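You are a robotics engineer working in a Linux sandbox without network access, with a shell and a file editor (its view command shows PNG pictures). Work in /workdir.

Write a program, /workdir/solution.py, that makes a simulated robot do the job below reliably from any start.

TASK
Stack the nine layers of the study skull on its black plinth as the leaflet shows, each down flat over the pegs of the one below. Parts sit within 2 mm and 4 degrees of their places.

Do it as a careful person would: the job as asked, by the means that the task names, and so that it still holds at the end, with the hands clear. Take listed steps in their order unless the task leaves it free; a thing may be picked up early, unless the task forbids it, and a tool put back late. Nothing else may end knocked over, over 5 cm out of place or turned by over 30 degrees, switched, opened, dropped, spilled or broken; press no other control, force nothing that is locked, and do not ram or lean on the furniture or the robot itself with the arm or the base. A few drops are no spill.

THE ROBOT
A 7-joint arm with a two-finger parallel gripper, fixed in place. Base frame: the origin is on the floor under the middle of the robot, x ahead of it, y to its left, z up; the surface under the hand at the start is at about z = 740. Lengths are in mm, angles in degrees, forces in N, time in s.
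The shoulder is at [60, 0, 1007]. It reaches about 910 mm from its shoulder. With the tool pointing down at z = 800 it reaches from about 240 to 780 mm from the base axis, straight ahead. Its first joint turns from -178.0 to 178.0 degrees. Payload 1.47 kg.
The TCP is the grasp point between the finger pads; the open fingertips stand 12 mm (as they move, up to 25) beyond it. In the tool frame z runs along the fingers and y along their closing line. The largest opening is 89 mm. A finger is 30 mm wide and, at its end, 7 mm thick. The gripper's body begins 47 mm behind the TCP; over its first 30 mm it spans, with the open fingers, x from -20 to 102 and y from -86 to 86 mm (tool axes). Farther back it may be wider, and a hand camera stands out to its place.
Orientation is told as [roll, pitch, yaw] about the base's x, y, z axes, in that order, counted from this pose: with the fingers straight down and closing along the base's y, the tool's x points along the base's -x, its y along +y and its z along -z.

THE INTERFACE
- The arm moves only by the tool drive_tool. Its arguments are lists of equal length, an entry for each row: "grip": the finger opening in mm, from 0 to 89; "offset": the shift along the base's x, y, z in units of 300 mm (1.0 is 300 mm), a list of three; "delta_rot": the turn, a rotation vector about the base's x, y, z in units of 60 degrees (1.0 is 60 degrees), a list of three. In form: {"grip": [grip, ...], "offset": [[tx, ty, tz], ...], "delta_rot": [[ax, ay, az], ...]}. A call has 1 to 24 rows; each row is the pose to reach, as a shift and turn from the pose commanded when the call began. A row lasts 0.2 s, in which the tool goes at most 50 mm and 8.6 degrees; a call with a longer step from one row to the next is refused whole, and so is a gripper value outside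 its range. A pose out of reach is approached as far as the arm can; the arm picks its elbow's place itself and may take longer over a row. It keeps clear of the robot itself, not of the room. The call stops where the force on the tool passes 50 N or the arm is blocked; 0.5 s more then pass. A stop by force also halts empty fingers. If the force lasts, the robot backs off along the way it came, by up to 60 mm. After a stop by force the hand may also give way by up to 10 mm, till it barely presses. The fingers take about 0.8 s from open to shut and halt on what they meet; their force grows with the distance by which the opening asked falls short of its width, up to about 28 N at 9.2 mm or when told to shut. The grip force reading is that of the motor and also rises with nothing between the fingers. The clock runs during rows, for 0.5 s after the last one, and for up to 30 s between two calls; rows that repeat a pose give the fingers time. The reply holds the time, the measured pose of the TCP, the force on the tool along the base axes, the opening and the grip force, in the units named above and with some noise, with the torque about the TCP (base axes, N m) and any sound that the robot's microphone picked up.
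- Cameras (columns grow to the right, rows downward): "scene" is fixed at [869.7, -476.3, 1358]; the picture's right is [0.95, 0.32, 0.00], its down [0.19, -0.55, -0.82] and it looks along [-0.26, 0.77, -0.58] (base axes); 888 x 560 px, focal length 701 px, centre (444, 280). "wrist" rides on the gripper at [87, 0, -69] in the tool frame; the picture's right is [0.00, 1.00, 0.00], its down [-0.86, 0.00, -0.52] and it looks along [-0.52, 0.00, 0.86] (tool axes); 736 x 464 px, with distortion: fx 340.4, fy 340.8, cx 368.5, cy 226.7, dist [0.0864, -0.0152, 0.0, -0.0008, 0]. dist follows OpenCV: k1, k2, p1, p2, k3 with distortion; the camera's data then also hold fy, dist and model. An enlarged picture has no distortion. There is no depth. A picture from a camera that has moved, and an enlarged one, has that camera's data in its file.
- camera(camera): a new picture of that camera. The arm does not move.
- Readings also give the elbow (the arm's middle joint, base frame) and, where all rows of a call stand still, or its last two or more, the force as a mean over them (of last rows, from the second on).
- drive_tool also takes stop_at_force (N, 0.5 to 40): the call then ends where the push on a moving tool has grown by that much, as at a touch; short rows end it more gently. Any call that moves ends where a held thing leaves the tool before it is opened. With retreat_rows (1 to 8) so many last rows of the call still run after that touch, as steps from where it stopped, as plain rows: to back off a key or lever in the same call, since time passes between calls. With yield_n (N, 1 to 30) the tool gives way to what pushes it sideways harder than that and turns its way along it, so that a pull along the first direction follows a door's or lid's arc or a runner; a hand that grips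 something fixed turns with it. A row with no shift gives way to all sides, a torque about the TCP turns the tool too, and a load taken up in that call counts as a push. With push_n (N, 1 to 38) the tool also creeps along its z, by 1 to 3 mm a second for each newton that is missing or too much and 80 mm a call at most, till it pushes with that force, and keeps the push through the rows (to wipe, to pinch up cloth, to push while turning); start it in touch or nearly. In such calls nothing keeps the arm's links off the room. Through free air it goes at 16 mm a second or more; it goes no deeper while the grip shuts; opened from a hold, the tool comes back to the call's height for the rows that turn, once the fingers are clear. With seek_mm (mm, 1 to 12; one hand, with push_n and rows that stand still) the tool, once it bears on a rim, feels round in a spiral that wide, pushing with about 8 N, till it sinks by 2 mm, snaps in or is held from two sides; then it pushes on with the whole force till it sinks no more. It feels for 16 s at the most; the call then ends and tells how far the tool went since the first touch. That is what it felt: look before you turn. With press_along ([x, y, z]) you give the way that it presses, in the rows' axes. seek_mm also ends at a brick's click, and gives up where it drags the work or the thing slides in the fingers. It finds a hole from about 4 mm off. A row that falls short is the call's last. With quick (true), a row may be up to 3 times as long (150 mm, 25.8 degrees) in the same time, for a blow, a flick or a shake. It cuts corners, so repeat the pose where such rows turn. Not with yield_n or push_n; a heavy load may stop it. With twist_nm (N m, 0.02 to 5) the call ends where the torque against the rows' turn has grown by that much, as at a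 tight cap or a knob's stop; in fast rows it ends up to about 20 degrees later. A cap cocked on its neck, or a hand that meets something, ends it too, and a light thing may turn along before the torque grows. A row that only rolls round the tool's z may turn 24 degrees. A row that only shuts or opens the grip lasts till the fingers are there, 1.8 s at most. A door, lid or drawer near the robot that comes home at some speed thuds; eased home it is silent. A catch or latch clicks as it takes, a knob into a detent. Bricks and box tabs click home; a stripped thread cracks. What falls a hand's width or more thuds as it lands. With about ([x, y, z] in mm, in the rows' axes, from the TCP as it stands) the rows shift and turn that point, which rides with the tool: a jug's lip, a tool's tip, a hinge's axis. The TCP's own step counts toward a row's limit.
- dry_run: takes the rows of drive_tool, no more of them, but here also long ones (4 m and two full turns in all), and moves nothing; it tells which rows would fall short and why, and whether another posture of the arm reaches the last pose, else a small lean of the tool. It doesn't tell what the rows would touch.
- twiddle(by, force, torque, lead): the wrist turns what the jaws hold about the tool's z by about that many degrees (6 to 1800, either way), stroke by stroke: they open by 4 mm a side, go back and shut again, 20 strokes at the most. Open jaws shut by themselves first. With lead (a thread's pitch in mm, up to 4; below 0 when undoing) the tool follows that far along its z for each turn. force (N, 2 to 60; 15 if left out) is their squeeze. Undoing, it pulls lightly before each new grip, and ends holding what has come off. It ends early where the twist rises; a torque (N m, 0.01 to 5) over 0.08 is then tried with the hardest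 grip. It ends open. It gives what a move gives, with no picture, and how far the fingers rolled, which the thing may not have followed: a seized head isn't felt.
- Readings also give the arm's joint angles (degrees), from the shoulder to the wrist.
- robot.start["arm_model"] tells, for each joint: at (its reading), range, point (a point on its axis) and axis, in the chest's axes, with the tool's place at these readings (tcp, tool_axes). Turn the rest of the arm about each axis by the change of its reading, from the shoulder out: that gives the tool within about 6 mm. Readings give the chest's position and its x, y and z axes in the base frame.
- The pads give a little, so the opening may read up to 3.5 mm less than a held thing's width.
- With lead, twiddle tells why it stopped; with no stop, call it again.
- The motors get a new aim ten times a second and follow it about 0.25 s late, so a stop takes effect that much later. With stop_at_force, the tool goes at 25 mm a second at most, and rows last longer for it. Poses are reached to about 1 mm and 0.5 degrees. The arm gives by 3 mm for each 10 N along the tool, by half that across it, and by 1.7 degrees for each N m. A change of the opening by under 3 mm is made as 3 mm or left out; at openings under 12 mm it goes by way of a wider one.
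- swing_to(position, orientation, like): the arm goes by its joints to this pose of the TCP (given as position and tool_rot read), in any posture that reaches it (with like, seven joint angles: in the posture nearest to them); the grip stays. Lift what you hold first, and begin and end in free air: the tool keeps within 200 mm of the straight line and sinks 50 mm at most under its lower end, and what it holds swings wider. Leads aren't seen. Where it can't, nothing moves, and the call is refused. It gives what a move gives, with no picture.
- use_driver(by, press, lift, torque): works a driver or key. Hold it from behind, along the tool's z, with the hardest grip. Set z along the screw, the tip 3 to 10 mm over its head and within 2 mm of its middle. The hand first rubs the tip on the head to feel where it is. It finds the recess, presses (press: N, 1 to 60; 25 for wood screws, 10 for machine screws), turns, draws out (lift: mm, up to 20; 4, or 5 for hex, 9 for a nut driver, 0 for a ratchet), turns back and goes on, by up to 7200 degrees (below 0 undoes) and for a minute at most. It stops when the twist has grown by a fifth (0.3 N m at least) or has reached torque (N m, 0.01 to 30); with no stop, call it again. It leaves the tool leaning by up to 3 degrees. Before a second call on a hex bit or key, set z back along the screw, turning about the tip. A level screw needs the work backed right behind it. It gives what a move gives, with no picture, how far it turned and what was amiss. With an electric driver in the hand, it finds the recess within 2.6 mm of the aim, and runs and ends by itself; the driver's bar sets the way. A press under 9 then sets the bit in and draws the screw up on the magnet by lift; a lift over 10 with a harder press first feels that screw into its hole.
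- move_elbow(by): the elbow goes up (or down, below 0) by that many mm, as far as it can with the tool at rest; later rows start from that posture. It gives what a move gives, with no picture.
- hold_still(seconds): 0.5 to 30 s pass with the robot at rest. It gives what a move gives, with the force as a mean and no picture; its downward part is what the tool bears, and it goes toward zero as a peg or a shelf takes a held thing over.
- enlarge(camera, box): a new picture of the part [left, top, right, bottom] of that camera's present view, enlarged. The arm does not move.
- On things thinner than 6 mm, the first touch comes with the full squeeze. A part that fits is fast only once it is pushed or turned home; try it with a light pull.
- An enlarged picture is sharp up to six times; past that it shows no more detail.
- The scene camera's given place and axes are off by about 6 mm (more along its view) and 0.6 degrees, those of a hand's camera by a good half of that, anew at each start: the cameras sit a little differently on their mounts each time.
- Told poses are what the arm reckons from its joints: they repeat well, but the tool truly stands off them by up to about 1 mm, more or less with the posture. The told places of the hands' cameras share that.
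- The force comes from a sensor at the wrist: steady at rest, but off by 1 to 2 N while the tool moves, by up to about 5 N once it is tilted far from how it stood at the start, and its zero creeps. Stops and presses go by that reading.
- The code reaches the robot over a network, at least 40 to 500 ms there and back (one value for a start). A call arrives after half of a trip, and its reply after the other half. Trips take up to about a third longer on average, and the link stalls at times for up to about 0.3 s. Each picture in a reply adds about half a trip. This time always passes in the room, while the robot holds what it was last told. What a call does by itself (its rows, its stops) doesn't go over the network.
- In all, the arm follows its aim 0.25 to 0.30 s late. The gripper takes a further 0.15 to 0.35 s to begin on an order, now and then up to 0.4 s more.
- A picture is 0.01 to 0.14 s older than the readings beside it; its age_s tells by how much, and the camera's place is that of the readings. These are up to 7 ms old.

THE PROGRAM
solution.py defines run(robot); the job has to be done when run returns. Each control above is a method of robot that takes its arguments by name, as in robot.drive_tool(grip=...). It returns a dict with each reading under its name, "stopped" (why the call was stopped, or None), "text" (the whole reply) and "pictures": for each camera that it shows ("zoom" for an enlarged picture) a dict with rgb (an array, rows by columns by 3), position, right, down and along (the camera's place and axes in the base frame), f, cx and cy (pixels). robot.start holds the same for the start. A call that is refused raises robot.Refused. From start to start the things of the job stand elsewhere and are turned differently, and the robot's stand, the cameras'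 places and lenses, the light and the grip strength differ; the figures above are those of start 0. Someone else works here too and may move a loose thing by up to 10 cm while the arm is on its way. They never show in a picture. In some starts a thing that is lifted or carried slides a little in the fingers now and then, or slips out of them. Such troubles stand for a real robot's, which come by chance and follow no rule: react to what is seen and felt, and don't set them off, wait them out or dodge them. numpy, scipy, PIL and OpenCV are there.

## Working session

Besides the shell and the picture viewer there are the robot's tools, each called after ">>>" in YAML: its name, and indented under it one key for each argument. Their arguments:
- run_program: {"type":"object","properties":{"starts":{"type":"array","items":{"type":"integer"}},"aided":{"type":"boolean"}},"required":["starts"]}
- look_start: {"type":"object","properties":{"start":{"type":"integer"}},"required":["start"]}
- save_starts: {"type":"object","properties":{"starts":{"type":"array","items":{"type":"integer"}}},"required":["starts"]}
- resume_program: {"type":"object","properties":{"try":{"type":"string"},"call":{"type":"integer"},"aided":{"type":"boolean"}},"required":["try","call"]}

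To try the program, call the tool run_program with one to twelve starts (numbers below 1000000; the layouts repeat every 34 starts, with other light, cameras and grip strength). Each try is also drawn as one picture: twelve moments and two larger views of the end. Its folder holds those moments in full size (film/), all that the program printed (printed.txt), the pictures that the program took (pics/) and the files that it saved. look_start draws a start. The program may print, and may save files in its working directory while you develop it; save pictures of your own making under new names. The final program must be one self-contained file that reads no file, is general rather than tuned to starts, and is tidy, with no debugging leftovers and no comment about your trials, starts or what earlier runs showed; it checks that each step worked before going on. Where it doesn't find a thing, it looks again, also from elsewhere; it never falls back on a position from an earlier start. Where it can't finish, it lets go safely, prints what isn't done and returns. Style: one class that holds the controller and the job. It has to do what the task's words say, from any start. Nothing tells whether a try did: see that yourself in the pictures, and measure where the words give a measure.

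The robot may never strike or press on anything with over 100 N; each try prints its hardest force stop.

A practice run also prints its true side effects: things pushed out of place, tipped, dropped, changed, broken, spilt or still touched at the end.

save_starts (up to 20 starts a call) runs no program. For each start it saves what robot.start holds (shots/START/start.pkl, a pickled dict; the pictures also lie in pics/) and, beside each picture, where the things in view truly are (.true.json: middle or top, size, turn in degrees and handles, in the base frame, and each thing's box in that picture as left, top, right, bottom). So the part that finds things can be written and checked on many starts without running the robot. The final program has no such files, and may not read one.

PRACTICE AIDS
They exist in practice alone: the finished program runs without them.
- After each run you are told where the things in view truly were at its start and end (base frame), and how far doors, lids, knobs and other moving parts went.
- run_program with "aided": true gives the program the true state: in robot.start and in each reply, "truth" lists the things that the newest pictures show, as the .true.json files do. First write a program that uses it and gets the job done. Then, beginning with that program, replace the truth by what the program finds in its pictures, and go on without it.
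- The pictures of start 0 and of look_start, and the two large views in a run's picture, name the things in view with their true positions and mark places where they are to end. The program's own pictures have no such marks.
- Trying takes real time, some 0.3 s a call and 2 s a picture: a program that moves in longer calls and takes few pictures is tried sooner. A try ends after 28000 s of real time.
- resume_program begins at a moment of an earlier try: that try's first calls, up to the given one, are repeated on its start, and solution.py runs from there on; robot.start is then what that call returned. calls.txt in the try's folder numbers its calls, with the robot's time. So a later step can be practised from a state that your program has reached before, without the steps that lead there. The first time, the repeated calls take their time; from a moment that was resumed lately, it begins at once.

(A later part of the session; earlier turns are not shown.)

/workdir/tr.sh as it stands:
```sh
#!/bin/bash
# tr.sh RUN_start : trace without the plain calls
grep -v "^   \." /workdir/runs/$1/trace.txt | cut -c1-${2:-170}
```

>>> run_program:
  starts: [290]
  aided: true

```text
start 290: the program ran to its end; ended at 649 s after 295 calls; force stops 0; side effects: none; picture: runs/067_start290/film.png
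truly, at the start (base frame, mm): skull plinth middle [401.0, 495.0, 751.0], turned -47.0 degrees; chin layer middle [471.0, 298.0, 757.0], turned -47.0 degrees; lower teeth layer middle [301.0, 641.0, 757.0], turned -45.0 degrees; upper teeth layer middle [710.0, 334.0, 757.0], turned -131.0 degrees; cheek layer middle [600.0, 419.0, 757.0], turned -47.0 degrees; eye layer middle [199.0, 521.0, 757.0], turned 81.0 degrees; brow layer middle [583.0, 229.0, 757.0], turned 41.0 degrees; forehead layer middle [237.0, 744.0, 757.0], turned -45.0 degrees; dome layer middle [8.0, 647.0, 752.0], turned -25.0 degrees; crown layer middle [88.0, 743.0, 754.0], turned -142.0 degrees; layer board middle [576.0, 315.0, 744.0], turned -47.0 degrees
truly, at the end (base frame, mm): skull plinth middle [401.0, 495.0, 751.0], turned -47.0 degrees; chin layer middle [400.0, 494.0, 765.0], turned -47.0 degrees; lower teeth layer middle [406.0, 499.0, 776.0], turned -47.0 degrees; upper teeth layer middle [410.0, 502.0, 787.0], turned -47.0 degrees; cheek layer middle [414.0, 505.0, 799.0], turned -47.0 degrees; eye layer middle [416.0, 507.0, 810.0], turned -47.0 degrees; brow layer middle [415.0, 506.0, 821.0], turned -47.0 degrees; forehead layer middle [418.0, 508.0, 832.0], turned -47.0 degrees; dome layer middle [416.0, 506.0, 842.0], turned -47.0 degrees; crown layer middle [411.0, 501.0, 860.0], turned -47.0 degrees; skull leaflet middle [582.0, 740.0, 873.0], turned -45.0 degrees; skull board middle [198.0, 622.0, 744.0], turned -45.0 degrees; layer board middle [576.0, 315.0, 744.0], turned -47.0 degrees
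The crown layer lies on its pegs, but could not be brought close enough to its place.
All nine layers are stacked.
END err [(0.2,0,0),(0.4,0,0),(0.9,0,0),(1.6,0,0),(1.7,0,0),(1.8,0,0),(2.1,0,0),(2.1,0,0),(2.1,0,0)]
real 1039 calls 295 clock 648.6 offsets [[-0.4,0.1],[-0.4,0.3],[0.6,-0.0],[0.8,-0.4],'N',[-0.5,-0.4],[0.3,0.5],[0.4,0.1],[-0.4,-0.1],[0.0,0.7],(0.9,-1.0),(1.8,0.9),[1.4,-0.0],'N',(-1.1,1.2),(-0.1,3.2),[-0.6,2.2],'N',(-0.2,1.9),(0.9,3.9),[0.3,2.9],'N',(-0.7,1.6),(0.4,3.6),[-0.1,2.6]]
```

View /workdir/a.png

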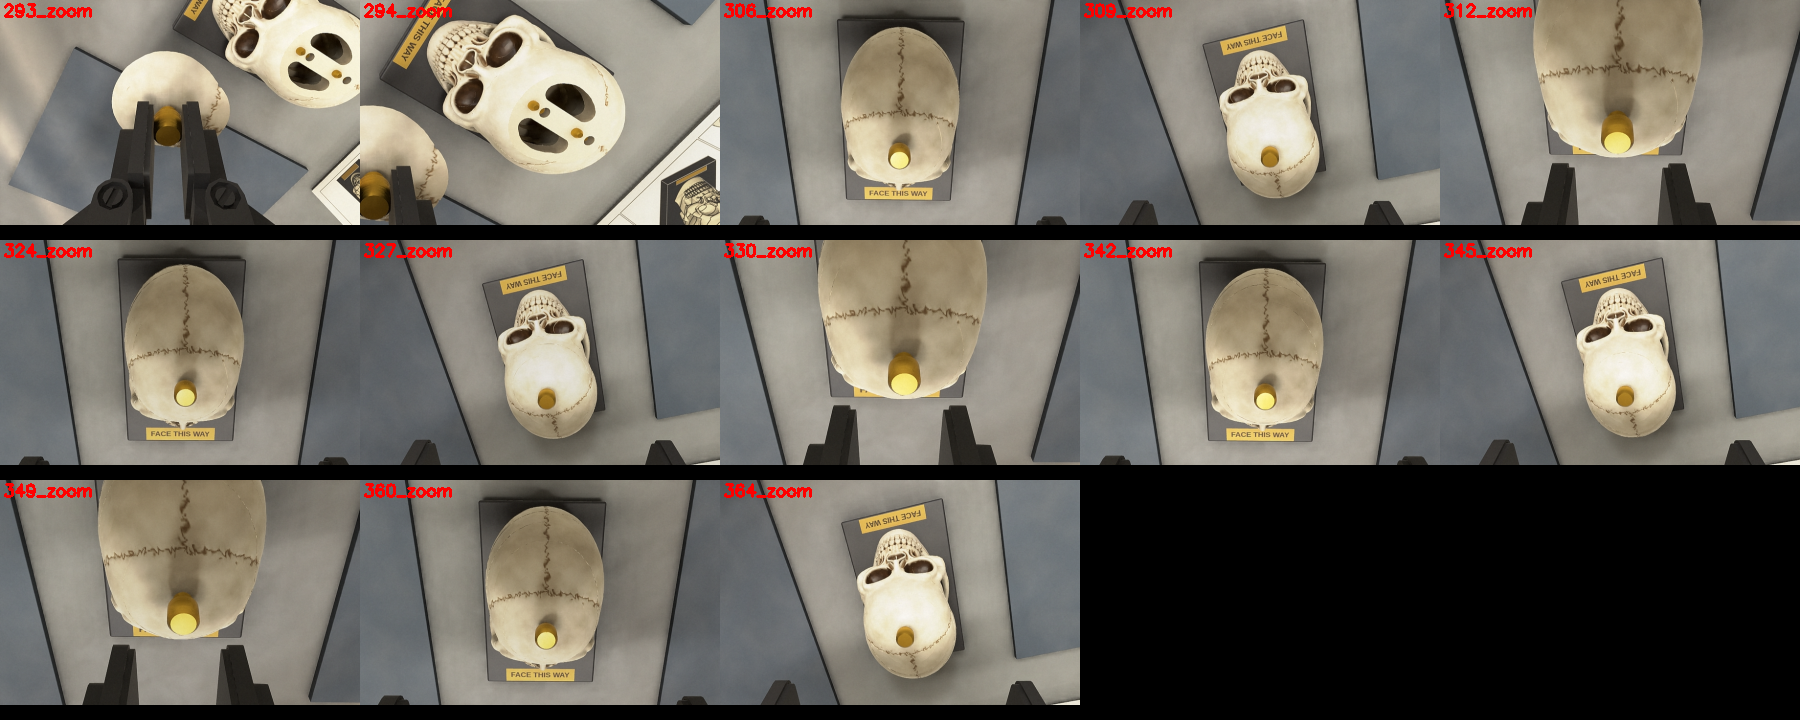

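```bash
cd /workdir && cat src/e_job.py
```

```text
class SkullStacker:
    """The controller and the job. A step that fails raises RuntimeError; work then goes on from what is seen."""

    def __init__(self, robot):
        self.robot = robot
        self.models = {name: layer_model(name) for name in LAYERS}
        self.models.update(plinth=plinth_model(), pegs=pegs_model(), leaflet=leaflet_model())
        self.holds = {}
        self.shoulder = np.add(robot.start['chest position'], robot.start['arm_model']['point'][1])
        self.read(robot.start)
        self.opening = self.width
        self.camera = inverse(self.tool) @ camera_of(robot.start['pictures']['wrist'])
        self.mount_error = np.eye(4)
        self.places = {}
        self.spots = []
        self.lost = set()
        self.pegs = None
        self.offset = np.eye(4)
        self.held = None
        self.jaw_middle = 0.0
        self.stacked = 0
        self.nudges = dict.fromkeys(LAYERS, 3)

    # ---- Moving

    def read(self, reply):
        self.reply = reply
        self.width = reply['gripper_width']
        self.tool = frame(Rotation.from_euler('xyz', reply['tool_rot'], degrees=True).as_matrix(),
                          reply['position']) @ DOWN
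        self.command = self.tool

    def drive(self, rows, **options):
        """Runs rows of poses. They count from the commanded pose, about which the measured one scatters."""
        origin = self.command
        self.read(self.robot.drive_tool(
            grip=[float(self.opening)] * len(rows),
            offset=[((row[:3, 3] - origin[:3, 3]) / 300).tolist() for row in rows],
            delta_rot=[(turn_of(row[:3, :3] @ origin[:3, :3].T) / 60).tolist() for row in rows], **options))
        if not self.reply['stopped'] and max(difference(self.tool, rows[-1])) < 1.5:
            self.command = blend(rows[-1], self.tool, 0.25)
        if self.held and (2 * self.width < self.held.width + self.opening
                          or 'left the tool' in str(self.reply['stopped'])):
            held, self.held = self.held, None
            self.places[held.name] = self.tool @ held.pose
            self.lost.add(held.name)
            self.grip(held.opening)
            raise RuntimeError(f'the {held.name} layer has slipped out of the fingers')

    def follow(self, waypoints, step=40.0, **options):
        """Drives through the waypoints, and tells whether the tool got to the last."""
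        rows = [self.command]
        for goal in waypoints:
            start = rows[-1]
            distance, angle = difference(start, goal)
            count = int(max(distance / step, angle / 7.5)) + 1
            rows += [blend(start, goal, (i + 1) / count) for i in range(count)]
        rows += [rows[-1]] * 2
        for first in range(1, len(rows), 22):
            part = rows[first:first + 22]
            self.drive(part, **options)
            distance, angle = difference(self.tool, part[-1])
            if self.reply['stopped'] or distance > 8 or angle > 4:
                return False
        return True

    def move(self, *waypoints, step=40.0):
        if not self.follow(waypoints, step):
            raise RuntimeError(f"the arm did not get to its goal ({self.reply['stopped'] or 'it fell short'})")

    def land(self, *waypoints):
        """Moves, ending with a distinct shift and turn, as the arm leaves out very small steps."""
        goal = waypoints[-1]
        self.move(*waypoints[:-1], shift(z=3) @ goal @ spin(z=1.4), goal)

    def feel_down(self, goal, force):
        """Goes slowly to a pose, stopping at a touch. Returns how far above it the tool ended."""
        start, way = self.command, (goal - self.command)[:3, 3]
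        if not self.follow([goal], step=np.clip(np.linalg.norm(way) / 19, 1.2, 2), stop_at_force=force):
            self.command = blend(start, goal, (self.tool - start)[:3, 3] @ way / (way @ way))
        return self.tool[2, 3] - goal[2, 3]

    def wiggle_down(self):
        """Wiggles the held layer under a light push, so that it slides down the pegs' tapers."""
        self.drive(spiral(self.command, 1.8, 22), push_n=6, press_along=[0, 0, -1])
        self.rise(3.5)

    def seek_holes(self):
        """Feels farther round, till the held layer sinks over the pegs that it rests on."""
        self.drive([self.command] * 2, push_n=6, seek_mm=4, press_along=[0, 0, -1])
        self.rise(3.5)

    def circle_in(self, centre):
        """Moves the held layer, barely lifted, in shrinking circles. The pegs draw the layers below into line."""
        centre = shift(z=max((self.command - centre)[2, 3], 0)) @ centre
        circles = spiral(centre, 0.8 + 0.25 * self.stacked, 14 + 3 * self.stacked)
        self.move(*(shift(z=1.2) @ pose for pose in (self.command, *circles)), centre, step=3)

    def grip(self, opening):
        self.opening = opening
        self.drive([self.command])

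    def rise(self, height, step=20.0):
        self.move(self.pulled_in(shift(z=height) @ self.command), step=step)

    def polar(self, tool):
        """A pose as azimuth, radius, height, tilt (two components) and roll from 'camera outward'."""
        away = tool[:3, 3] - self.shoulder
        local = (spin(z=-heading(away)) @ tool @ OUTWARD)[:3, :3]
        axis = np.cross((0, 0, 1), local[:, 2])
        tilt = axis * tilt_of(local) / max(np.linalg.norm(axis), 1e-9)
        roll = heading((turn(-tilt) @ local)[:, 0])
        return np.array([heading(away), np.hypot(*away[:2]), tool[2, 3], tilt[0], tilt[1], roll])

    def from_polar(self, azimuth, radius, z, tilt_x=0.0, tilt_y=0.0, roll=0.0):
        return (shift(*self.shoulder[:2], z) @ spin(z=azimuth) @ shift(radius) @ spin(tilt_x, tilt_y)
                @ spin(z=roll) @ OUTWARD)

    def spare_reach(self, tool):
        """How much farther the stretched arm would reach; the last two links are 247 and 76 long."""
        away = tool[:3, 3] - self.shoulder
        along = away @ tool[:3, 2]
        return 641 - np.hypot(np.sqrt(away @ away - along ** 2) - 76, along - 247)

    def bulk(self):
        """The corners of the open hand and its load, in the tool's frame."""
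        parts = [hand_corners(WIDE), corners((-16, 16), (-58, 0, 58), (0, 20))]
        if self.held:
            parts.append(self.outline(self.held.name, self.held.pose))
        return np.vstack(parts)

    def leaflet_room(self, tool):
        if 'leaflet' not in self.places:
            return np.inf
        points = apply(inverse(self.places['leaflet']) @ tool, self.bulk())
        return box_distance(points, (0, -210, -150), (310, 210, 0)) - 15

    def allows(self, tool):
        _, radius, *_, roll = self.polar(tool)
        return (self.spare_reach(tool) > 0 and radius > 200 and abs(roll) + tilt_of(tool) < 168
                and self.leaflet_room(tool) > 0)

    def pulled_in(self, tool):
        """The pose, drawn toward the robot as far as the reach and the leaflet ask."""
        inward = spin(z=self.polar(tool)[0])[:3, 0] * -4
        while min(self.spare_reach(tool) + 3, self.leaflet_room(tool)) < 0 and self.polar(tool)[1] > 250:
            tool = shift(*inward) @ tool
        return tool

    def lifted(self, tool):
        """The pose, raised till the fingers and their load pass over the loose layers and the stack."""
        lowest = apply(tool, self.bulk())[:, 2].min()
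        floor = TABLE + BOARD_HEIGHT + 42
        if 'plinth' in self.places:
            top = TABLE + PLINTH_HEIGHT + self.stacked * THICKNESS + (25 if self.held else 45)
            apart = np.linalg.norm((tool - self.places['plinth'])[:2, 3])
            floor = max(floor, top - max(apart - 180, 0))
        return self.pulled_in(shift(z=max(floor - lowest, 0)) @ tool)

    def skirting(self, tool):
        """The pose, pushed aside so that a load passes beside the stack, unless it starts from over it."""
        if not self.held:
            return tool
        start, away = ((pose @ self.held.pose - self.places['plinth'])[:2, 3] for pose in (self.tool, tool))
        berth = min(np.hypot(*start), ASIDE)
        return shift(*away * max(berth / (np.hypot(*away) + 0.1) - 1, 0)) @ tool

    def travel(self, goal):
        """Goes round the robot to a pose, over all things, rolling as the wrist allows. A load is carried low."""
        start, end = self.polar(self.tool), self.polar(goal)
        if self.held:
            end[2] = min(start[2], end[2])
        start[5] += 360 * round((-self.reply['joint angles'][6] - start[5]) / 360)
        span = np.abs(end - start)
        count = int(max(np.linalg.norm((goal - self.tool)[:3, 3]) / 32, (span[0] + span[3:].sum()) / 7)) + 1
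        path = [self.from_polar(*(start + (end - start) * i / count)) for i in range(count + 1)]
        self.land(*(self.lifted(self.skirting(tool)) for tool in path), goal)

    def straighten_arm(self):
        """Brings the elbow back on top, high over the table, where it has swung to the side."""
        if abs(self.reply['joint angles'][2]) < 25:
            return
        azimuth, *_, roll = self.polar(self.tool)
        roll = np.clip(roll, -140, 140)
        self.travel(self.from_polar(azimuth, 430, TABLE + 340, roll=roll))
        try:
            self.read(self.robot.swing_to(position=self.reply['position'], orientation=self.reply['tool_rot'],
                                          like=[float(azimuth), -10, 0, 105, 0, 65, float(-roll)]))
        except self.robot.Refused:
            self.read(self.robot.move_elbow(by=300))

    # ---- Seeing

    def look(self, around=None):
        """A view of the hand camera, enlarged to the given points, without the fingers."""
        wrist = self.robot.start['pictures']['wrist']
        whole = np.array(wrist['rgb'].shape[1::-1])
        low, high = np.zeros(2), whole
        if around is not None:
            camera = self.tool @ self.mount_error @ self.camera
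            lens = SimpleNamespace(camera=camera, f=wrist['f'], centre=np.array([wrist['cx'], wrist['cy']]))
            pixels = project(lens, around)[0]
            low, high = np.clip(pixels.min(0) - 12, 0, whole - 100), np.clip(pixels.max(0) + 12, 100, whole)
        picture = self.robot.enlarge(camera='wrist', box=[int(v) for v in (*low, *high)])['pictures']['zoom']
        view = make_view(picture, self.tool @ self.mount_error @ inverse(self.tool) @ camera_of(picture))
        tip = tip_length(self.width)
        for side in (-1, 1):
            pad = side * self.width / 2
            for spans in (((-17, 17), (pad - side, pad + 8 * side), (tip + 2, tip - 41)),
                          ((-10, 10), (pad, pad + 15 * side), (tip - 7, tip - 41)),
                          ((-17, 17), (pad + 3 * side, pad + 32 * side), (tip - 37, -60))):
                blank_out(view, apply(self.tool, corners(*spans)))
        return view

    def scene_view(self):
        picture = self.robot.camera(camera='scene')['pictures']['scene']
        return make_view(picture, camera_of(picture))

    def stand_over(self, pose, z, roll=0.0):
        """Brings the open hand over a place, to look at it."""
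        self.opening = WIDE
        self.travel(self.pulled_in(self.from_polar(*self.polar(pose)[:2], z, roll=roll)))

    def outline(self, name, pose, margin=0.0):
        points = self.models[name][:, :3]
        return apply(pose, corners(*zip(points.min(0) - [margin, margin, 0], points.max(0) + [margin, margin, 0])))

    def points_of(self, names):
        places = self.places | {LAYERS[i]: self.places['plinth'] @ seat(i) for i in range(self.stacked)}
        return np.vstack([apply(places[name], self.models[name][::4, :3]) for name in names])

    def hide(self, view, name, pose):
        """Leaves out of the view what a layer covers."""
        body = self.models[name][::5, :3]
        blank_out(view, apply(pose, np.vstack([body * [1.05, 1.05, z] for z in (0, 1)])))

    def match(self, view, name, guess, radius, angles, spread=(10, 10, 8, 15), footless=False):
        """The best fit of a thing near a guess, or None. The foot is left out where it shows no clear edge."""
        model = self.models[name]
        if footless:
            model = model[model[:, 2] > 1]
        guesses = [guess] + search(view, marks_of(name, model), guess, radius, angles, 1.5, 2)
        if angles == ALL_ROUND:
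            guesses = all_headings(name, guesses)
        best = max((fit(view, model, pose, spread) for pose in guesses), key=lambda f: f.support * f.score)
        for _ in range(3 if name == 'crown' and not footless else 0):
            best = fit(view, model, best.pose, spread, (2, 1, 0.8))
        return best if best.support > (0.5 if self.held else 0.6) and best.score > 0.15 else None

    def sight(self, name):
        """Looks at a loose thing from where the hand is, and notes its place."""
        view = self.look(self.outline(name, self.places[name], 20))
        found = self.match(view, name, self.places[name], 50, ALL_ROUND)
        if found:
            self.places[name] = found.pose
            found.upright = shows_brass(view, self.models[name], found.pose)
        return found

    def locate(self, name):
        """Finds a layer that was moved or has fallen: level or leaning near its last place, else anywhere."""
        self.lost.add(name)
        self.straighten_arm()
        last = self.places[name]
        top = TABLE + PLINTH_HEIGHT + self.stacked * THICKNESS
        near_stack = np.linalg.norm((last - self.places['plinth'])[:2, 3]) < 200
        planes = [shift(*last[:2, 3], z) for z in np.arange(TABLE + 4, (top if near_stack else TABLE) + 25, 12)]
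        planes += self.leanings() if near_stack else []
        for roll in (0, 100, -100):
            self.stand_over(last, top + 110, roll)
            view = self.look(shift(*last[:2, 3], TABLE)[:3, 3] + corners((-150, 150), (-150, 150), (10,)))
            fits = [self.match(view, name, plane, 130, ALL_ROUND)
                    for plane in planes if faces(plane, view.camera[:3, 3])]
            best = max(filter(None, fits), key=lambda found: found.score, default=None)
            if best and best.score > 0.6:
                self.places[name] = best.pose
                break
        else:
            self.survey([name])
        self.lost.discard(name)

    def leanings(self):
        """Tilted planes in which a layer may lean on the plinth or on the stack."""
        supports = [(['plinth'], [22]), (LAYERS[:self.stacked], [22, 36, 50, 64, 78])]
        return [plane for names, tilts in supports if names for tilt in tilts
                for plane in touching_planes(self.points_of(names), tilt)]

    def survey(self, names):
        """Searches the table from above, turning farther and farther from the plinth, or at first from the hand."""
        azimuth = self.polar(self.places.get('plinth', self.tool))[0]
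        least = {name: 0.5 if name == 'plinth' else 0.65 for name in names}
        best = dict(least)
        self.opening = WIDE
        self.straighten_arm()
        for swing, tilt in ((0, 40), (-30, 34), (30, 34), (-65, 34), (65, 34), (0, 20)):
< truncated lines 298-431 >
                raise
            found = self.sight(name)
            if not found:
                self.locate(name)
                continue
            distance, angle = difference(before, found.pose)
            if distance < 15 and angle < 8 and self.spare_reach(found.pose @ hold.tool) > -3:
                if not found.upright:
                    self.shun(name, hold)
                    raise RuntimeError(f'the {name} layer lies upside down')
                return hold
        raise RuntimeError(f'the hand could not be brought to the {name} layer')

    def grasp(self, name, hold):
        pose = self.places[name]
        self.land(pose @ shift(z=15) @ hold.tool)
        press = 0 if hold.firm else 1.8
        reached = abs(self.feel_down(pose @ shift(z=-press) @ hold.tool, 5)) < 2.5 + press
        if reached:
            self.grip(max(hold.width - 14, 0))
        if not (reached and max(hold.width - 5, 2) < self.width < hold.width + 3):
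            self.grip(hold.opening)
            for similar in self.holds[name]:
                similar.cost += 50 * (abs(similar.x - hold.x) < 3 and similar.firm == hold.firm)
            raise RuntimeError(f'the fingers did not get hold of the {name} layer')
        self.held = SimpleNamespace(name=name, pose=inverse(self.tool) @ pose, width=self.width,
                                    opening=max(hold.opening, self.width + 3.8))
        del self.holds[name]

    def pick(self, name, direct_only=False):
        hold = self.approach(name, direct_only)
        self.grasp(name, hold)
        self.rise(15, step=5)
        return hold

    def fetch(self, name):
        """Picks a layer up in a hold that serves to stack it, setting it down in between where need be."""
        if name in self.lost:
            self.locate(name)
        self.straighten_arm()
        if not self.pick(name).direct:
            self.set_aside()
            self.pick(name, direct_only=True)

    def measure_held(self):
        """Finds how the layer sits in the fingers, and tells whether it was seen."""
        expected = self.tool @ self.held.pose
        view = self.look(self.outline(self.held.name, expected, 8))
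        found = self.match(view, self.held.name, expected, 20, range(-20, 21, 4), (5, 5, 8, 8))
        if found:
            self.held.pose = inverse(self.tool) @ found.pose
        return bool(found)

    def free_place(self):
        """A place where a layer once lay, clear of all things, from which the held one can be taken directly."""
        name = self.held.name
        things = self.points_of({'plinth', *LAYERS} - {name})
        box = self.outline(name, np.eye(4))[:, :2]
        options = []
        for (azimuth, radius), inward, yaw in product(self.spots, (0, 50, 100), range(0, 360, 30)):
            pose = self.from_polar(azimuth, radius - inward, TABLE + BOARD_HEIGHT, roll=yaw) @ OUTWARD
            tool = pose @ inverse(self.held.pose)
            room = box_distance(apply(inverse(pose), things)[:, :2], box.min(0), box.max(0))
            if room > 10 and (not inward or radius - inward > 520) and self.can_hold(tool, things):
                distance, angle = difference(self.tool, tool)
                cost = 2 * inward + max(radius - 640, 0) + 0.1 * distance + 0.3 * angle - 3 * min(room, 30)
                options.append((cost, pose))
        best, least = None, np.inf
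        for cost, pose in sorted(options, key=lambda option: option[0])[:40]:
            hold = cost < least and self.plan(name, pose, True)
            if hold and cost + 5 * hold.effort < least:
                best, least = pose, cost + 5 * hold.effort
        if best is None:
            raise RuntimeError(f'there is no free place for the {name} layer')
        return best

    def set_aside(self):
        self.travel(shift(z=20) @ self.free_place() @ inverse(self.held.pose))
        self.put_down()

    def put_down(self):
        """Lowers the held layer on what is below it, and lets go."""
        height = (self.tool @ self.held.pose)[2, 3] - TABLE
        self.feel_down(shift(z=-height - 4) @ self.tool, 4)
        self.let_go()

    def let_go(self):
        """Opens the fingers a little and draws them out.

        Shutting them then tells whether the layer came along; if so, it is set back and they are wiggled free.
        """
        held, self.held = self.held, None
        down = self.command
        self.places[held.name] = self.tool @ held.pose
        for wiggle in (0, 4, -5, 6, -7):
            self.grip(held.opening)
            if wiggle:
                self.move(*(down @ spin(z=share * wiggle) for share in (1, -1, 0.5, 0)))
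            self.rise(26, step=5)
            self.grip(0)
            if self.width < held.width / 2:
                self.grip(WIDE)
                return
            self.feel_down(down, 4)
        self.held = held
        raise RuntimeError(f'the {held.name} layer hangs on the fingers')

    # ---- Stacking

    def sight_top(self, margin, radius, angles):
        """Notes the plinth's place by what is uppermost on it, and tells whether that was seen."""
        name, place = (LAYERS[self.stacked - 1], seat(self.stacked - 1)) if self.stacked else ('pegs', np.eye(4))
        expected = levelled(self.places['plinth'], TABLE + PLINTH_HEIGHT) @ place
        view = self.look(self.outline(name, expected, margin))
        if self.held:
            self.hide(view, self.held.name, self.tool @ self.held.pose)
        found = self.match(view, name, expected, radius, angles, (10, 3, 0.2, 10), footless=name in LAYERS)
        if not found or abs((found.pose - expected)[2, 3]) > 5:
            return False
        self.places['plinth'] = levelled(found.pose, expected[2, 3]) @ inverse(place)
        return True

    def measure_stack(self):
        """Looks past the held layer at the top of the stack, and notes where its pegs will put that layer."""
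        def merit(tool):
            _, radius, *_, roll = self.polar(tool)
            return (min(self.spare_reach(tool), self.leaflet_room(tool), radius - 215, 30)
                    - 5 * max(abs(roll) - 160, 0) - 0.06 * difference(self.tool, tool)[0] - 0.01 * radius)

        for _ in range(3):
            before = levelled(self.places['plinth'], TABLE + PLINTH_HEIGHT)
            goal = before @ seat(self.stacked) @ inverse(self.held.pose)
            aside = max((shift(z=60) @ goal @ shift(0, side * ASIDE) for side in (-1, 1)), key=merit)
            self.travel(self.pulled_in(aside))
            if not self.measure_held():
                raise RuntimeError(f'the {self.held.name} layer is not seen in the fingers')
            if not self.sight_top(10, 30, range(-20, 21, 4)):
                break
            distance, angle = difference(before, self.places['plinth'])
            if distance < 15 and angle < 8:
                unmoved = distance < 3.5 and angle < 1.5
                self.pegs = blend(before, self.places['plinth'], 0.5 if unmoved else 1) @ seat(self.stacked)
                return
        self.lost.add('plinth')
        raise RuntimeError('the stack is not where it was')

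    def put_on(self):
        """Lowers the held layer over the pegs until it lies flat, centres it over the plinth, and lets go."""
        def above(height, offset=np.eye(4)):
            return shift(z=height) @ self.pegs @ inverse(self.held.pose @ offset)

        def feel_gap():
            return self.feel_down(above(-8), 5) - 8

        for _ in range(3):
            self.measure_stack()
            self.land(above(30), above(PEG_HEIGHT + 4))
            if self.held.name != 'crown' and self.measure_held():
                self.land(above(PEG_HEIGHT + 4))
            gap = feel_gap()
            if gap > 1.5:
                self.wiggle_down()
                gap = feel_gap()
            if abs(gap - PEG_HEIGHT) < 2.5:
                self.seek_holes()
                gap = feel_gap()
            if -2.5 < gap <= 1.5:
                self.circle_in(above(0, self.offset))
                self.pegs[:2, 3] = (self.tool @ self.held.pose)[:2, 3]
                self.jaw_middle = self.held.pose[1, 3]
                self.let_go()
                return
            self.rise(20, step=5)
        raise RuntimeError(f'the {self.held.name} layer does not go over the pegs')

    def match_on_pegs(self, view, name):
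        return self.match(view, name, self.pegs, 10, [0], UPRIGHT, footless=True)

    def seen_offset(self, view, name):
        """A layer's offset from its place on the plinth, or None unless it is seen flat on its pegs."""
        found = self.match_on_pegs(view, name)
        free = found if name == 'crown' else self.match(view, name, self.pegs, 10, [0], footless=True)
        if not (found and free):
            return None
        off = inverse(self.pegs) @ free.pose
        if np.hypot(*off[:2, 3]) > 3.2 or abs(off[2, 3]) > 2.5 or tilt_of(off) > 1.5:
            return None
        if name == 'crown':
            lean, angle = suture_offset(view, found.pose)
            if abs(lean) > 1.5 or abs(angle) > 3.5:
                return None
            found.pose = found.pose @ spin(z=angle)
        implied = found.pose @ inverse(seat(self.stacked))
        for index in range(self.stacked + 1):
            self.hide(view, LAYERS[index], implied @ seat(index))
        plinth = self.match(view, 'plinth', implied, 5, [0], UPRIGHT)
        if not plinth or difference(implied, plinth.pose)[0] > 4.5:
            self.lost.add('plinth')
            return None
        return inverse(plinth.pose @ seat(self.stacked)) @ found.pose

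    def is_seated(self, name):
        """Looks whether a layer lies flat on its pegs, and notes its offset.

        A seated crown shows only its knob and sutures; it is at the right height if views from both ends agree.
        """
        self.pegs = levelled(self.pegs, TABLE + PLINTH_HEIGHT + self.stacked * THICKNESS)
        first = self.seen_offset(self.view_plinth(), name)
        second = self.seen_offset(self.view_plinth(other_end=True), name) if name == 'crown' else first
        if first is None or second is None or difference(first, second)[0] > 2.8:
            return False
        self.offset = blend(first, second, 0.5)
        self.places['plinth'] = self.pegs @ inverse(seat(self.stacked))
        return True

    def confirm_seat(self, name):
        if not self.is_seated(name):
            self.lost.add(name)
            raise RuntimeError(f'the {name} layer does not lie flat in its place')

    def tolerance_used(self):
        """The offset of the uppermost layer, as a share of what is allowed."""
        return np.divide(difference(np.eye(4), self.offset), TOLERANCE).max()

    def retake(self, name):
        """Takes hold of the uppermost layer again, and tells whether that could be done."""
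        hold = self.plan(name, self.pegs, True)
        if not hold:
            return False
        self.opening = hold.opening
        self.travel(shift(z=42) @ self.pegs @ hold.tool)
        found = self.match_on_pegs(self.look(self.outline(name, self.pegs, 10)), name)
        if found:
            self.places[name] = found.pose
            self.grasp(name, hold)
            self.held.pose[1, 3] = self.jaw_middle
        return bool(found)

    def nudge(self, name):
        """Slides the uppermost layer, within the play of the pegs, over the plinth's middle."""
        if self.retake(name):
            self.circle_in(self.places[name] @ inverse(self.held.pose @ self.offset))
            self.pegs = self.tool @ self.held.pose
            self.let_go()

    def find_stack(self):
        """Finds the bare plinth anew, or the stack by its uppermost layer, unless a stray one may hide that."""
        def seen_from(roll):
            top = self.places['plinth'] @ seat(self.stacked)
            self.stand_over(top, top[2, 3] + 130, roll)
            return self.sight_top(110, 120, ALL_ROUND)

        if not self.stacked:
            self.survey(['plinth'])
        elif LAYERS[self.stacked] not in self.lost and not any(map(seen_from, (0, 100, -100))):
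            self.stacked -= 1
            self.lost.add(LAYERS[self.stacked])
            self.offset = np.eye(4)
        self.lost.discard('plinth')
        self.pegs = None

    # ---- The job

    def prepare(self):
        """Finds all things, and calibrates the hand camera."""
        self.rise(max(TABLE + 340 - self.tool[2, 3], 0))
        self.survey(['plinth'])
        self.survey(['plinth', *LAYERS])
        self.find_leaflet()
        spots = [self.polar(self.places[name])[:2] for name in LAYERS]
        self.calibrate()
        self.calibrate_height()
        self.spots = spots

    def stack_next(self):
        if 'plinth' in self.lost:
            self.find_stack()
        name = LAYERS[self.stacked]
        let_go_there = self.pegs is not None and difference(self.pegs, self.places[name])[0] < 35
        if not (let_go_there and self.is_seated(name)):
            if let_go_there and name == 'crown' and self.retake(name):
                self.rise(15, step=5)
            else:
                self.fetch(name)
            self.put_on()
            self.confirm_seat(name)
        while self.nudges[name] and self.tolerance_used() > 0.4:
            self.nudges[name] -= 1
            self.nudge(name)
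            self.confirm_seat(name)
        if self.tolerance_used() > 1:
            print(f'The {name} layer lies on its pegs, but could not be brought close enough to its place.')
        self.lost.discard(name)
        self.pegs = None
        self.stacked += 1

    def clear_hand(self):
        """Draws the hand out of wherever it is, and empties it."""
        self.rise(25, step=8)
        if self.held:
            self.set_aside()

    def withdraw(self):
        """Lets go of what is still held, and lifts the hand clear."""
        for step in (self.set_aside, self.put_down, self.let_go):
            with suppress(RuntimeError, self.robot.Refused):
                if self.held:
                    step()
        with suppress(RuntimeError, self.robot.Refused):
            self.rise(80)

    def work(self):
        troubles, in_trouble = [0] * len(LAYERS), False
        while self.stacked < len(LAYERS) and max(troubles) < TROUBLES_PER_LAYER:
            try:
                if in_trouble:
                    self.clear_hand()
                if not self.spots:
                    self.prepare()
                self.stack_next()
                in_trouble = False
            except (RuntimeError, self.robot.Refused) as trouble:
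                print(f'Trouble: {trouble}.')
                troubles[self.stacked] += 1
                in_trouble = True
        self.withdraw()
        if self.stacked < len(LAYERS):
            print('Giving up. Not stacked: ' + ', '.join(LAYERS[self.stacked:]) + '.')
        else:
            print('All nine layers are stacked.')
```

```bash
cd /workdir && ./tr.sh 067_start290 | tail -80
```

```text
 feel_down left 6.78 xy [0.34 0.32]
   T moved dome [414.0, 507.0, 842.0] -47.0 -> [412.0, 507.0, 842.0] -47.0 0
   T moved dome [412.0, 507.0, 842.0] -47.0 -> [414.0, 507.0, 842.0] -47.0 0
   e [-0.1, -0.29, -0.02][0.25, 0.01, 0.14]
CIRCLE from [ 0.8  -0.19] ends [-0.1  -0.29] F [-0.4, 0.2, -0.1]
   e [0.64, -0.19, -0.01][-0.22, 0.04, 0.11]
   e [-0.11, 0.04, -0.1][0.08, 0.21, -0.4]
 M 78 match_on_pegs crown sup 1.00 sc 1.00 vs guess [0.68, -0.28, -0.0][0.0, -0.0, 0.0] z 845.60 tilt 0.00
 M 79 seen_offset plinth sup 0.93 sc 0.64 vs guess [-0.92, 0.98, -0.0][0.0, -0.0, 0.01] z 756.00 tilt 0.00
 ENDVIEW [0.92, -0.98, 0.0][-0.0, 0.0, -0.01] [ 55. 611. 976.  -2. -10. -12.]
   e [-0.15, -0.28, -0.4][0.06, -0.13, -0.16]
 M 80 match_on_pegs crown sup 1.00 sc 1.00 vs guess [-0.85, -0.59, -0.0][-0.0, 0.0, 0.01] z 845.60 tilt 0.00
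 M 81 seen_offset plinth sup 0.96 sc 0.63 vs guess [-1.79, -0.91, 0.0][-0.0, 0.0, -0.45] z 756.00 tilt 0.00
 ENDVIEW [1.78, 0.93, -0.0][0.0, -0.0, 0.45] [ 55. 601. 975.   2.  10. 155.]
 SEATED crown True [1.35, -0.03, 0.0][-0.0, 0.0, 0.22]
NUDGE crown
   e [-0.27, 0.11, 0.24][0.07, 0.07, -0.31]
 M 83 match_on_pegs crown sup 1.00 sc 1.00 vs guess [-0.08, -0.81, -0.0][0.0, -0.0, 0.01] z 845.60 tilt 0.00
   e [0.24, 0.27, -0.06][-0.07, 0.07, 0.18]
   e [0.14, -0.03, 0.24][-0.14, 0.14, 0.18]
 feel_down left 0.24 xy [ 0.14 -0.03]
   T moved cheek [412.0, 505.0, 799.0] -47.0 -> [414.0, 505.0, 799.0] -47.0 0
   T moved eye [414.0, 508.0, 810.0] -47.0 -> [416.0, 507.0, 810.0] -47.0 0
   T moved brow [413.0, 507.0, 821.0] -47.0 -> [416.0, 507.0, 821.0] -47.0 0
   T moved forehead [416.0, 509.0, 832.0] -47.0 -> [418.0, 509.0, 832.0] -47.0 0
   T moved dome [413.0, 507.0, 842.0] -47.0 -> [416.0, 507.0, 842.0] -47.0 0
   e [0.06, 0.02, 0.09][0.07, -0.07, 0.22]
CIRCLE from [-2.94  1.12] ends [0.06 0.02] F [0.0, 0.4, 0.7]
   e [0.14, 0.21, -0.02][0.06, -0.06, -0.25]
 nudged by [-1.56, -0.74, 0.09][-0.0, 0.1, 0.01]
   e [0.03, -0.19, 0.4][0.14, -0.0, 0.11]
 M 84 match_on_pegs crown sup 1.00 sc 1.00 vs guess [0.49, 2.68, -0.0][0.0, -0.0, -0.04] z 845.60 tilt 0.00
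 M 85 seen_offset plinth sup 0.91 sc 0.65 vs guess [1.09, -1.22, -0.0][0.0, -0.0, 1.02] z 756.00 tilt 0.00
 ENDVIEW [-1.07, 1.24, 0.0][-0.0, 0.0, -1.02] [ 55. 611. 976.  -2. -10. -12.]
   e [0.18, -0.2, 0.8][-0.13, -0.01, -0.14]
 M 86 match_on_pegs crown sup 1.00 sc 1.00 vs guess [-0.89, 2.46, -0.0][-0.0, 0.0, -0.03] z 845.60 tilt 0.00
 M 87 seen_offset plinth sup 0.97 sc 0.63 vs guess [0.11, -3.22, 0.0][-0.0, 0.0, 0.57] z 756.00 tilt 0.00
 ENDVIEW [-0.08, 3.22, -0.0][0.0, -0.0, -0.57] [ 55. 601. 976.   2.  10. 155.]
 SEATED crown True [-0.57, 2.23, 0.0][-0.0, 0.0, -0.8]
NUDGE crown
   e [-0.19, -0.01, -0.56][-0.06, 0.21, -0.22]
 M 89 match_on_pegs crown sup 1.00 sc 1.00 vs guess [-0.63, 2.38, -0.0][-0.0, -0.0, -0.03] z 845.60 tilt 0.00
   e [0.32, -0.02, -0.36][0.07, -0.21, 0.11]
   e [0.02, -0.02, -0.36][0.14, -0.14, 0.11]
 feel_down left -0.36 xy [ 0.02 -0.02]
   T moved dome [416.0, 506.0, 842.0] -47.0 -> [414.0, 506.0, 842.0] -46.0 0
   T moved dome [414.0, 506.0, 842.0] -46.0 -> [416.0, 505.0, 842.0] -46.0 0
   e [0.25, -0.44, 0.2][-0.07, -0.07, 0.0]
CIRCLE from [0.15 0.66] ends [ 0.25 -0.44] F [-0.3, 0.2, -0.3]
   e [-0.08, -0.15, 0.33][-0.04, -0.04, 0.0]
 nudged by [0.09, 0.72, 0.4][0.1, 0.0, 0.77]
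   e [-0.29, -0.0, -0.1][0.21, 0.2, -0.17]
 M 90 match_on_pegs crown sup 1.00 sc 1.00 vs guess [1.14, 2.84, -0.0][0.0, -0.0, -0.04] z 845.60 tilt 0.00
 M 91 seen_offset plinth sup 0.96 sc 0.69 vs guess [0.22, -1.93, -0.0][0.0, -0.0, -0.25] z 756.00 tilt 0.00
 ENDVIEW [-0.22, 1.93, 0.0][-0.0, 0.0, 0.25] [ 55. 613. 976.  -2. -10. -12.]
   e [-0.04, -0.02, -0.1][0.07, -0.36, -0.28]
 M 92 match_on_pegs crown sup 1.00 sc 1.00 vs guess [0.01, 2.63, -0.0][-0.0, 0.0, -0.03] z 845.60 tilt 0.00
 M 93 seen_offset plinth sup 0.97 sc 0.63 vs guess [-0.97, -3.84, -0.0][-0.0, 0.0, -0.7] z 756.00 tilt 0.00
 ENDVIEW [0.92, 3.86, 0.0][0.0, -0.0, 0.7] [ 55. 603. 976.   2.  10. 155.]
 SEATED crown True [0.35, 2.89, 0.0][-0.0, 0.0, 0.47]
NUDGE crown
   e [0.3, 0.46, 0.04][0.07, 0.21, 0.11]
 M 95 match_on_pegs crown sup 1.00 sc 1.00 vs guess [0.11, 2.34, -0.0][0.0, -0.0, -0.03] z 845.60 tilt 0.00
   e [-0.25, -0.19, -0.36][-0.0, -0.14, 0.24]
   e [0.15, -0.19, 0.14][-0.0, -0.14, 0.24]
 feel_down left 0.14 xy [ 0.15 -0.19]
   e [0.52, -0.14, 0.2][-0.14, 0.0, -0.03]
CIRCLE from [ 0.02 -0.54] ends [ 0.52 -0.14] F [0.0, 0.0, -0.2]
   e [0.09, 0.02, 0.09][-0.08, 0.0, -0.02]
 nudged by [-0.47, -0.02, 0.2][0.1, -0.1, -0.53]
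   e [-0.47, 0.04, 0.1][0.07, 0.07, 0.03]
 M 96 match_on_pegs crown sup 1.00 sc 1.00 vs guess [1.07, 2.59, -0.0][0.0, -0.0, -0.03] z 845.60 tilt 0.00
 M 97 seen_offset plinth sup 0.93 sc 0.67 vs guess [0.7, -1.6, -0.0][0.0, -0.0, 0.3] z 756.00 tilt 0.00
 ENDVIEW [-0.69, 1.61, 0.0][-0.0, 0.0, -0.3] [ 55. 612. 976.  -2. -10. -11.]
   e [-0.11, 0.22, 0.3][0.02, 0.01, -0.22]
 M 98 match_on_pegs crown sup 1.00 sc 1.00 vs guess [-0.12, 2.22, -0.0][-0.0, 0.0, -0.03] z 845.60 tilt 0.00
 M 99 seen_offset plinth sup 0.97 sc 0.63 vs guess [-0.43, -3.59, -0.0][-0.0, 0.0, -0.16] z 756.00 tilt 0.00
 ENDVIEW [0.42, 3.59, 0.0][0.0, -0.0, 0.16] [ 55. 603. 976.   2.  10. 155.]
 SEATED crown True [-0.14, 2.6, 0.0][-0.0, 0.0, -0.07]
   e [-0.01, 0.36, 0.12][0.01, 0.0, -0.16]
```

```bash
cd /workdir && sed -n 295,435p src/e_job.py
```

```text
        self.straighten_arm()
        for swing, tilt in ((0, 40), (-30, 34), (30, 34), (-65, 34), (65, 34), (0, 20)):
            self.travel(self.from_polar(np.clip(azimuth + swing, -110, 110), 450, TABLE + 400, 0, -tilt))
            self.pick_out(self.look(), best, self.from_polar(azimuth + swing, 520, 0))
            if all(score > (0.55 if name == 'plinth' else 0.8) for name, score in best.items()):
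                return
        self.pick_out(self.scene_view(), best, self.from_polar(azimuth, 520, 0))
        missing = [name for name in names if best[name] == least[name]]
        if missing:
            raise RuntimeError('not found: ' + ', '.join(missing))

    def pick_out(self, view, best, middle):
        """Notes the places of those things that this view shows better than earlier ones."""
        for index in range(self.stacked):
            self.hide(view, LAYERS[index], self.places['plinth'] @ seat(index))
        for name in [name for name, score in best.items() if score < 0.9]:
            plane = shift(*middle[:2, 3], TABLE + (PLINTH_HEIGHT if name == 'plinth' else BOARD_HEIGHT))
            model = self.models[name]
            for guess in all_headings(name, search(view, marks_of(name, model), plane, 480, ALL_ROUND, 2.5, 4)):
                found = fit(view, model, guess, (10, 4, 4, 10), (6, 3, 2, 1.5))
                score = found.score - 0.13 * (name == 'crown' and not shows_brass(view, model, found.pose))
                if score > best[name]:
                    best[name], self.places[name] = score, found.pose

    def find_leaflet(self):
        """Finds the leaflet that stands behind the plinth, to keep the hand off it."""
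        first = self.robot.start['pictures']['scene']
        plane = spin(z=heading(self.places['plinth'][:3, 3])) @ shift(700, 0, TABLE)
        for get_view in (lambda: make_view(first, camera_of(first)), self.scene_view, self.look):
            view = get_view()
            for guess in search(view, marks_of('leaflet', None), plane, 500, range(-80, 81, 2), 10, 8):
                found = fit(view, self.models['leaflet'], guess @ spin(y=LEAFLET_LEAN - 90), (40, 10, 1, 5),
                            (60, 30, 15, 8, 4))
                if found.score > 0.62:
                    self.places['leaflet'] = found.pose
                    return

    def calibrate(self):
        """Finds how the hand camera truly sits, but for its height, by looking at one layer from several sides."""
        def stations(name):
            azimuth = self.polar(self.places[name])[0]
            middle = shift(*self.places[name][:2, 3], TABLE + BOARD_HEIGHT + THICKNESS) @ spin(z=azimuth)
            return [middle @ spin(z=roll) @ shift(x, y, z) @ OUTWARD for roll, x, y, z in (
                (-20, 40, 0, 170), (-50, 0, 50, 95), (-135, 0, 0, 70), (50, 0, -50, 95), (135, 0, 0, 70))]

        def misses(values):
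            error, pose = (frame(turn(v[3:]), v[:3]) for v in (values[:6], values[6:]))
            seen = [(apply(inverse(tool @ error @ self.camera) @ last @ pose, found.points) * found.planes).sum(1)
                    + 0.15 * found.size for tool, found in sightings]
            return np.concatenate([*seen, values[:6] / [5, 5, 0.01, 0.5, 0.5, 0.5]])

        for name in sorted(LAYERS[1:6], key=lambda name: abs(self.polar(self.places[name])[1] - 470)):
            if not all(map(self.allows, stations(name))):
                continue
            sightings = []
            for station in stations(name):
                self.travel(station)
                found = self.sight(name)
                if not found:
                    break
                sightings.append((self.tool, found))
            else:
                last = self.places[name]
                result = least_squares(misses, np.zeros(12))
                if np.std(result.fun) < 0.3:
                    self.mount_error = frame(turn(result.x[3:6]), result.x[:3])
                    return
        raise RuntimeError('the hand camera could not be calibrated')

    def view_plinth(self, other_end=False):
        """A view from over one end of the plinth, where none of its sides shows."""
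        plinth = levelled(self.places['plinth'])
        over_end = shift(5, 0, self.stacked * THICKNESS + 130) @ spin(y=-10) @ OUTWARD
        ends = [self.polar(plinth @ spin(z=yaw) @ over_end) for yaw in (0, 180)]
        *place, roll = sorted(ends, key=lambda end: abs(end[5]))[other_end]
        self.opening = WIDE
        self.travel(self.pulled_in(self.from_polar(*place, np.clip(roll, -155, 155))))
        return self.look(np.vstack([self.outline('plinth', plinth, 8),
                                    self.outline(LAYERS[self.stacked], plinth @ seat(self.stacked), 8)]))

    def calibrate_height(self):
        """Sets the hand camera's height on the tool by the plinth, whose top is at a known height."""
        found = self.match(self.view_plinth(), 'plinth', levelled(self.places['plinth']), 30, range(-10, 11, 5),
                           (10, 10, 0.3, 15))
        if not found:
            raise RuntimeError('the plinth is not where it was')
        excess = found.pose[2, 3] - TABLE - PLINTH_HEIGHT
        self.mount_error = shift(z=excess) @ self.mount_error
        self.places['plinth'] = levelled(found.pose, TABLE + PLINTH_HEIGHT)

    # ---- Picking

    def can_hold(self, tool, things, opening=WIDE):
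        return (self.allows(tool) and self.allows(shift(z=25) @ tool)
                and apply(tool, hand_corners(opening))[:, 2].min() > TABLE + BOARD_HEIGHT + 4
                and hand_room(apply(inverse(tool), things), opening) > PEG_HEIGHT)

    def plan(self, name, pose, direct_only):
        """The best hold on a layer at a pose. It is direct if the arm can keep it all the way to the stack."""
        if name not in self.holds:
            self.holds[name] = holds_of(name, self.models[name])
        target = self.places['plinth'] @ seat(LAYERS.index(name))
        things = self.points_of({'plinth', *LAYERS} - {name})
        best, least = None, np.inf
        for hold in sorted(self.holds[name], key=lambda hold: hold.cost):
            tool = pose @ hold.tool
            if (hold.cost < least and (hold.firm or not direct_only) and self.can_hold(tool, things, hold.opening)
                    and finger_room(apply(inverse(pose @ shift(z=15) @ hold.tool), things), hold.opening) > 0):
                upright = tilt_of(hold.tool) < 20
                hold.direct = hold.firm and (upright or direct_only) and self.can_hold(target @ hold.tool, things)
                crowded = min(finger_room(apply(inverse(tool), things), w) for w in (hold.width, hold.opening)) < 1
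                rolls = [abs(self.polar(end @ hold.tool)[5]) for end in (pose, target)[:1 + hold.direct]]
                hold.effort = (hold.cost + 50 * (not hold.direct) + 150 * crowded + 2 * max(tilt_of(tool) - 42, 0)
                               + sum(0.01 * roll + 0.5 * max(roll - 140, 0) for roll in rolls))
                if hold.effort < least and (hold.direct or not direct_only):
                    best, least = hold, hold.effort
        return best

    def shun(self, name, hold):
        """Has the next plan prefer holds from other directions."""
        for similar in self.holds[name]:
            similar.cost += 50 * (difference(similar.tool, hold.tool)[1] < 15)

    def approach(self, name, direct_only):
        """Brings the fingers over a layer, looking at it again till it lies where it was last seen."""
        for _ in range(6):
            before = self.places[name]
            hold = self.plan(name, before, direct_only)
            if not hold:
                self.lost.add(name)
                raise RuntimeError(f'the {name} layer lies where the hand cannot take it')
            self.opening = hold.opening
            try:
                self.travel(self.pulled_in(before @ shift(z=42) @ hold.tool))
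            except RuntimeError:
                self.shun(name, hold)
                raise
            found = self.sight(name)
            if not found:
                self.locate(name)
                continue
```

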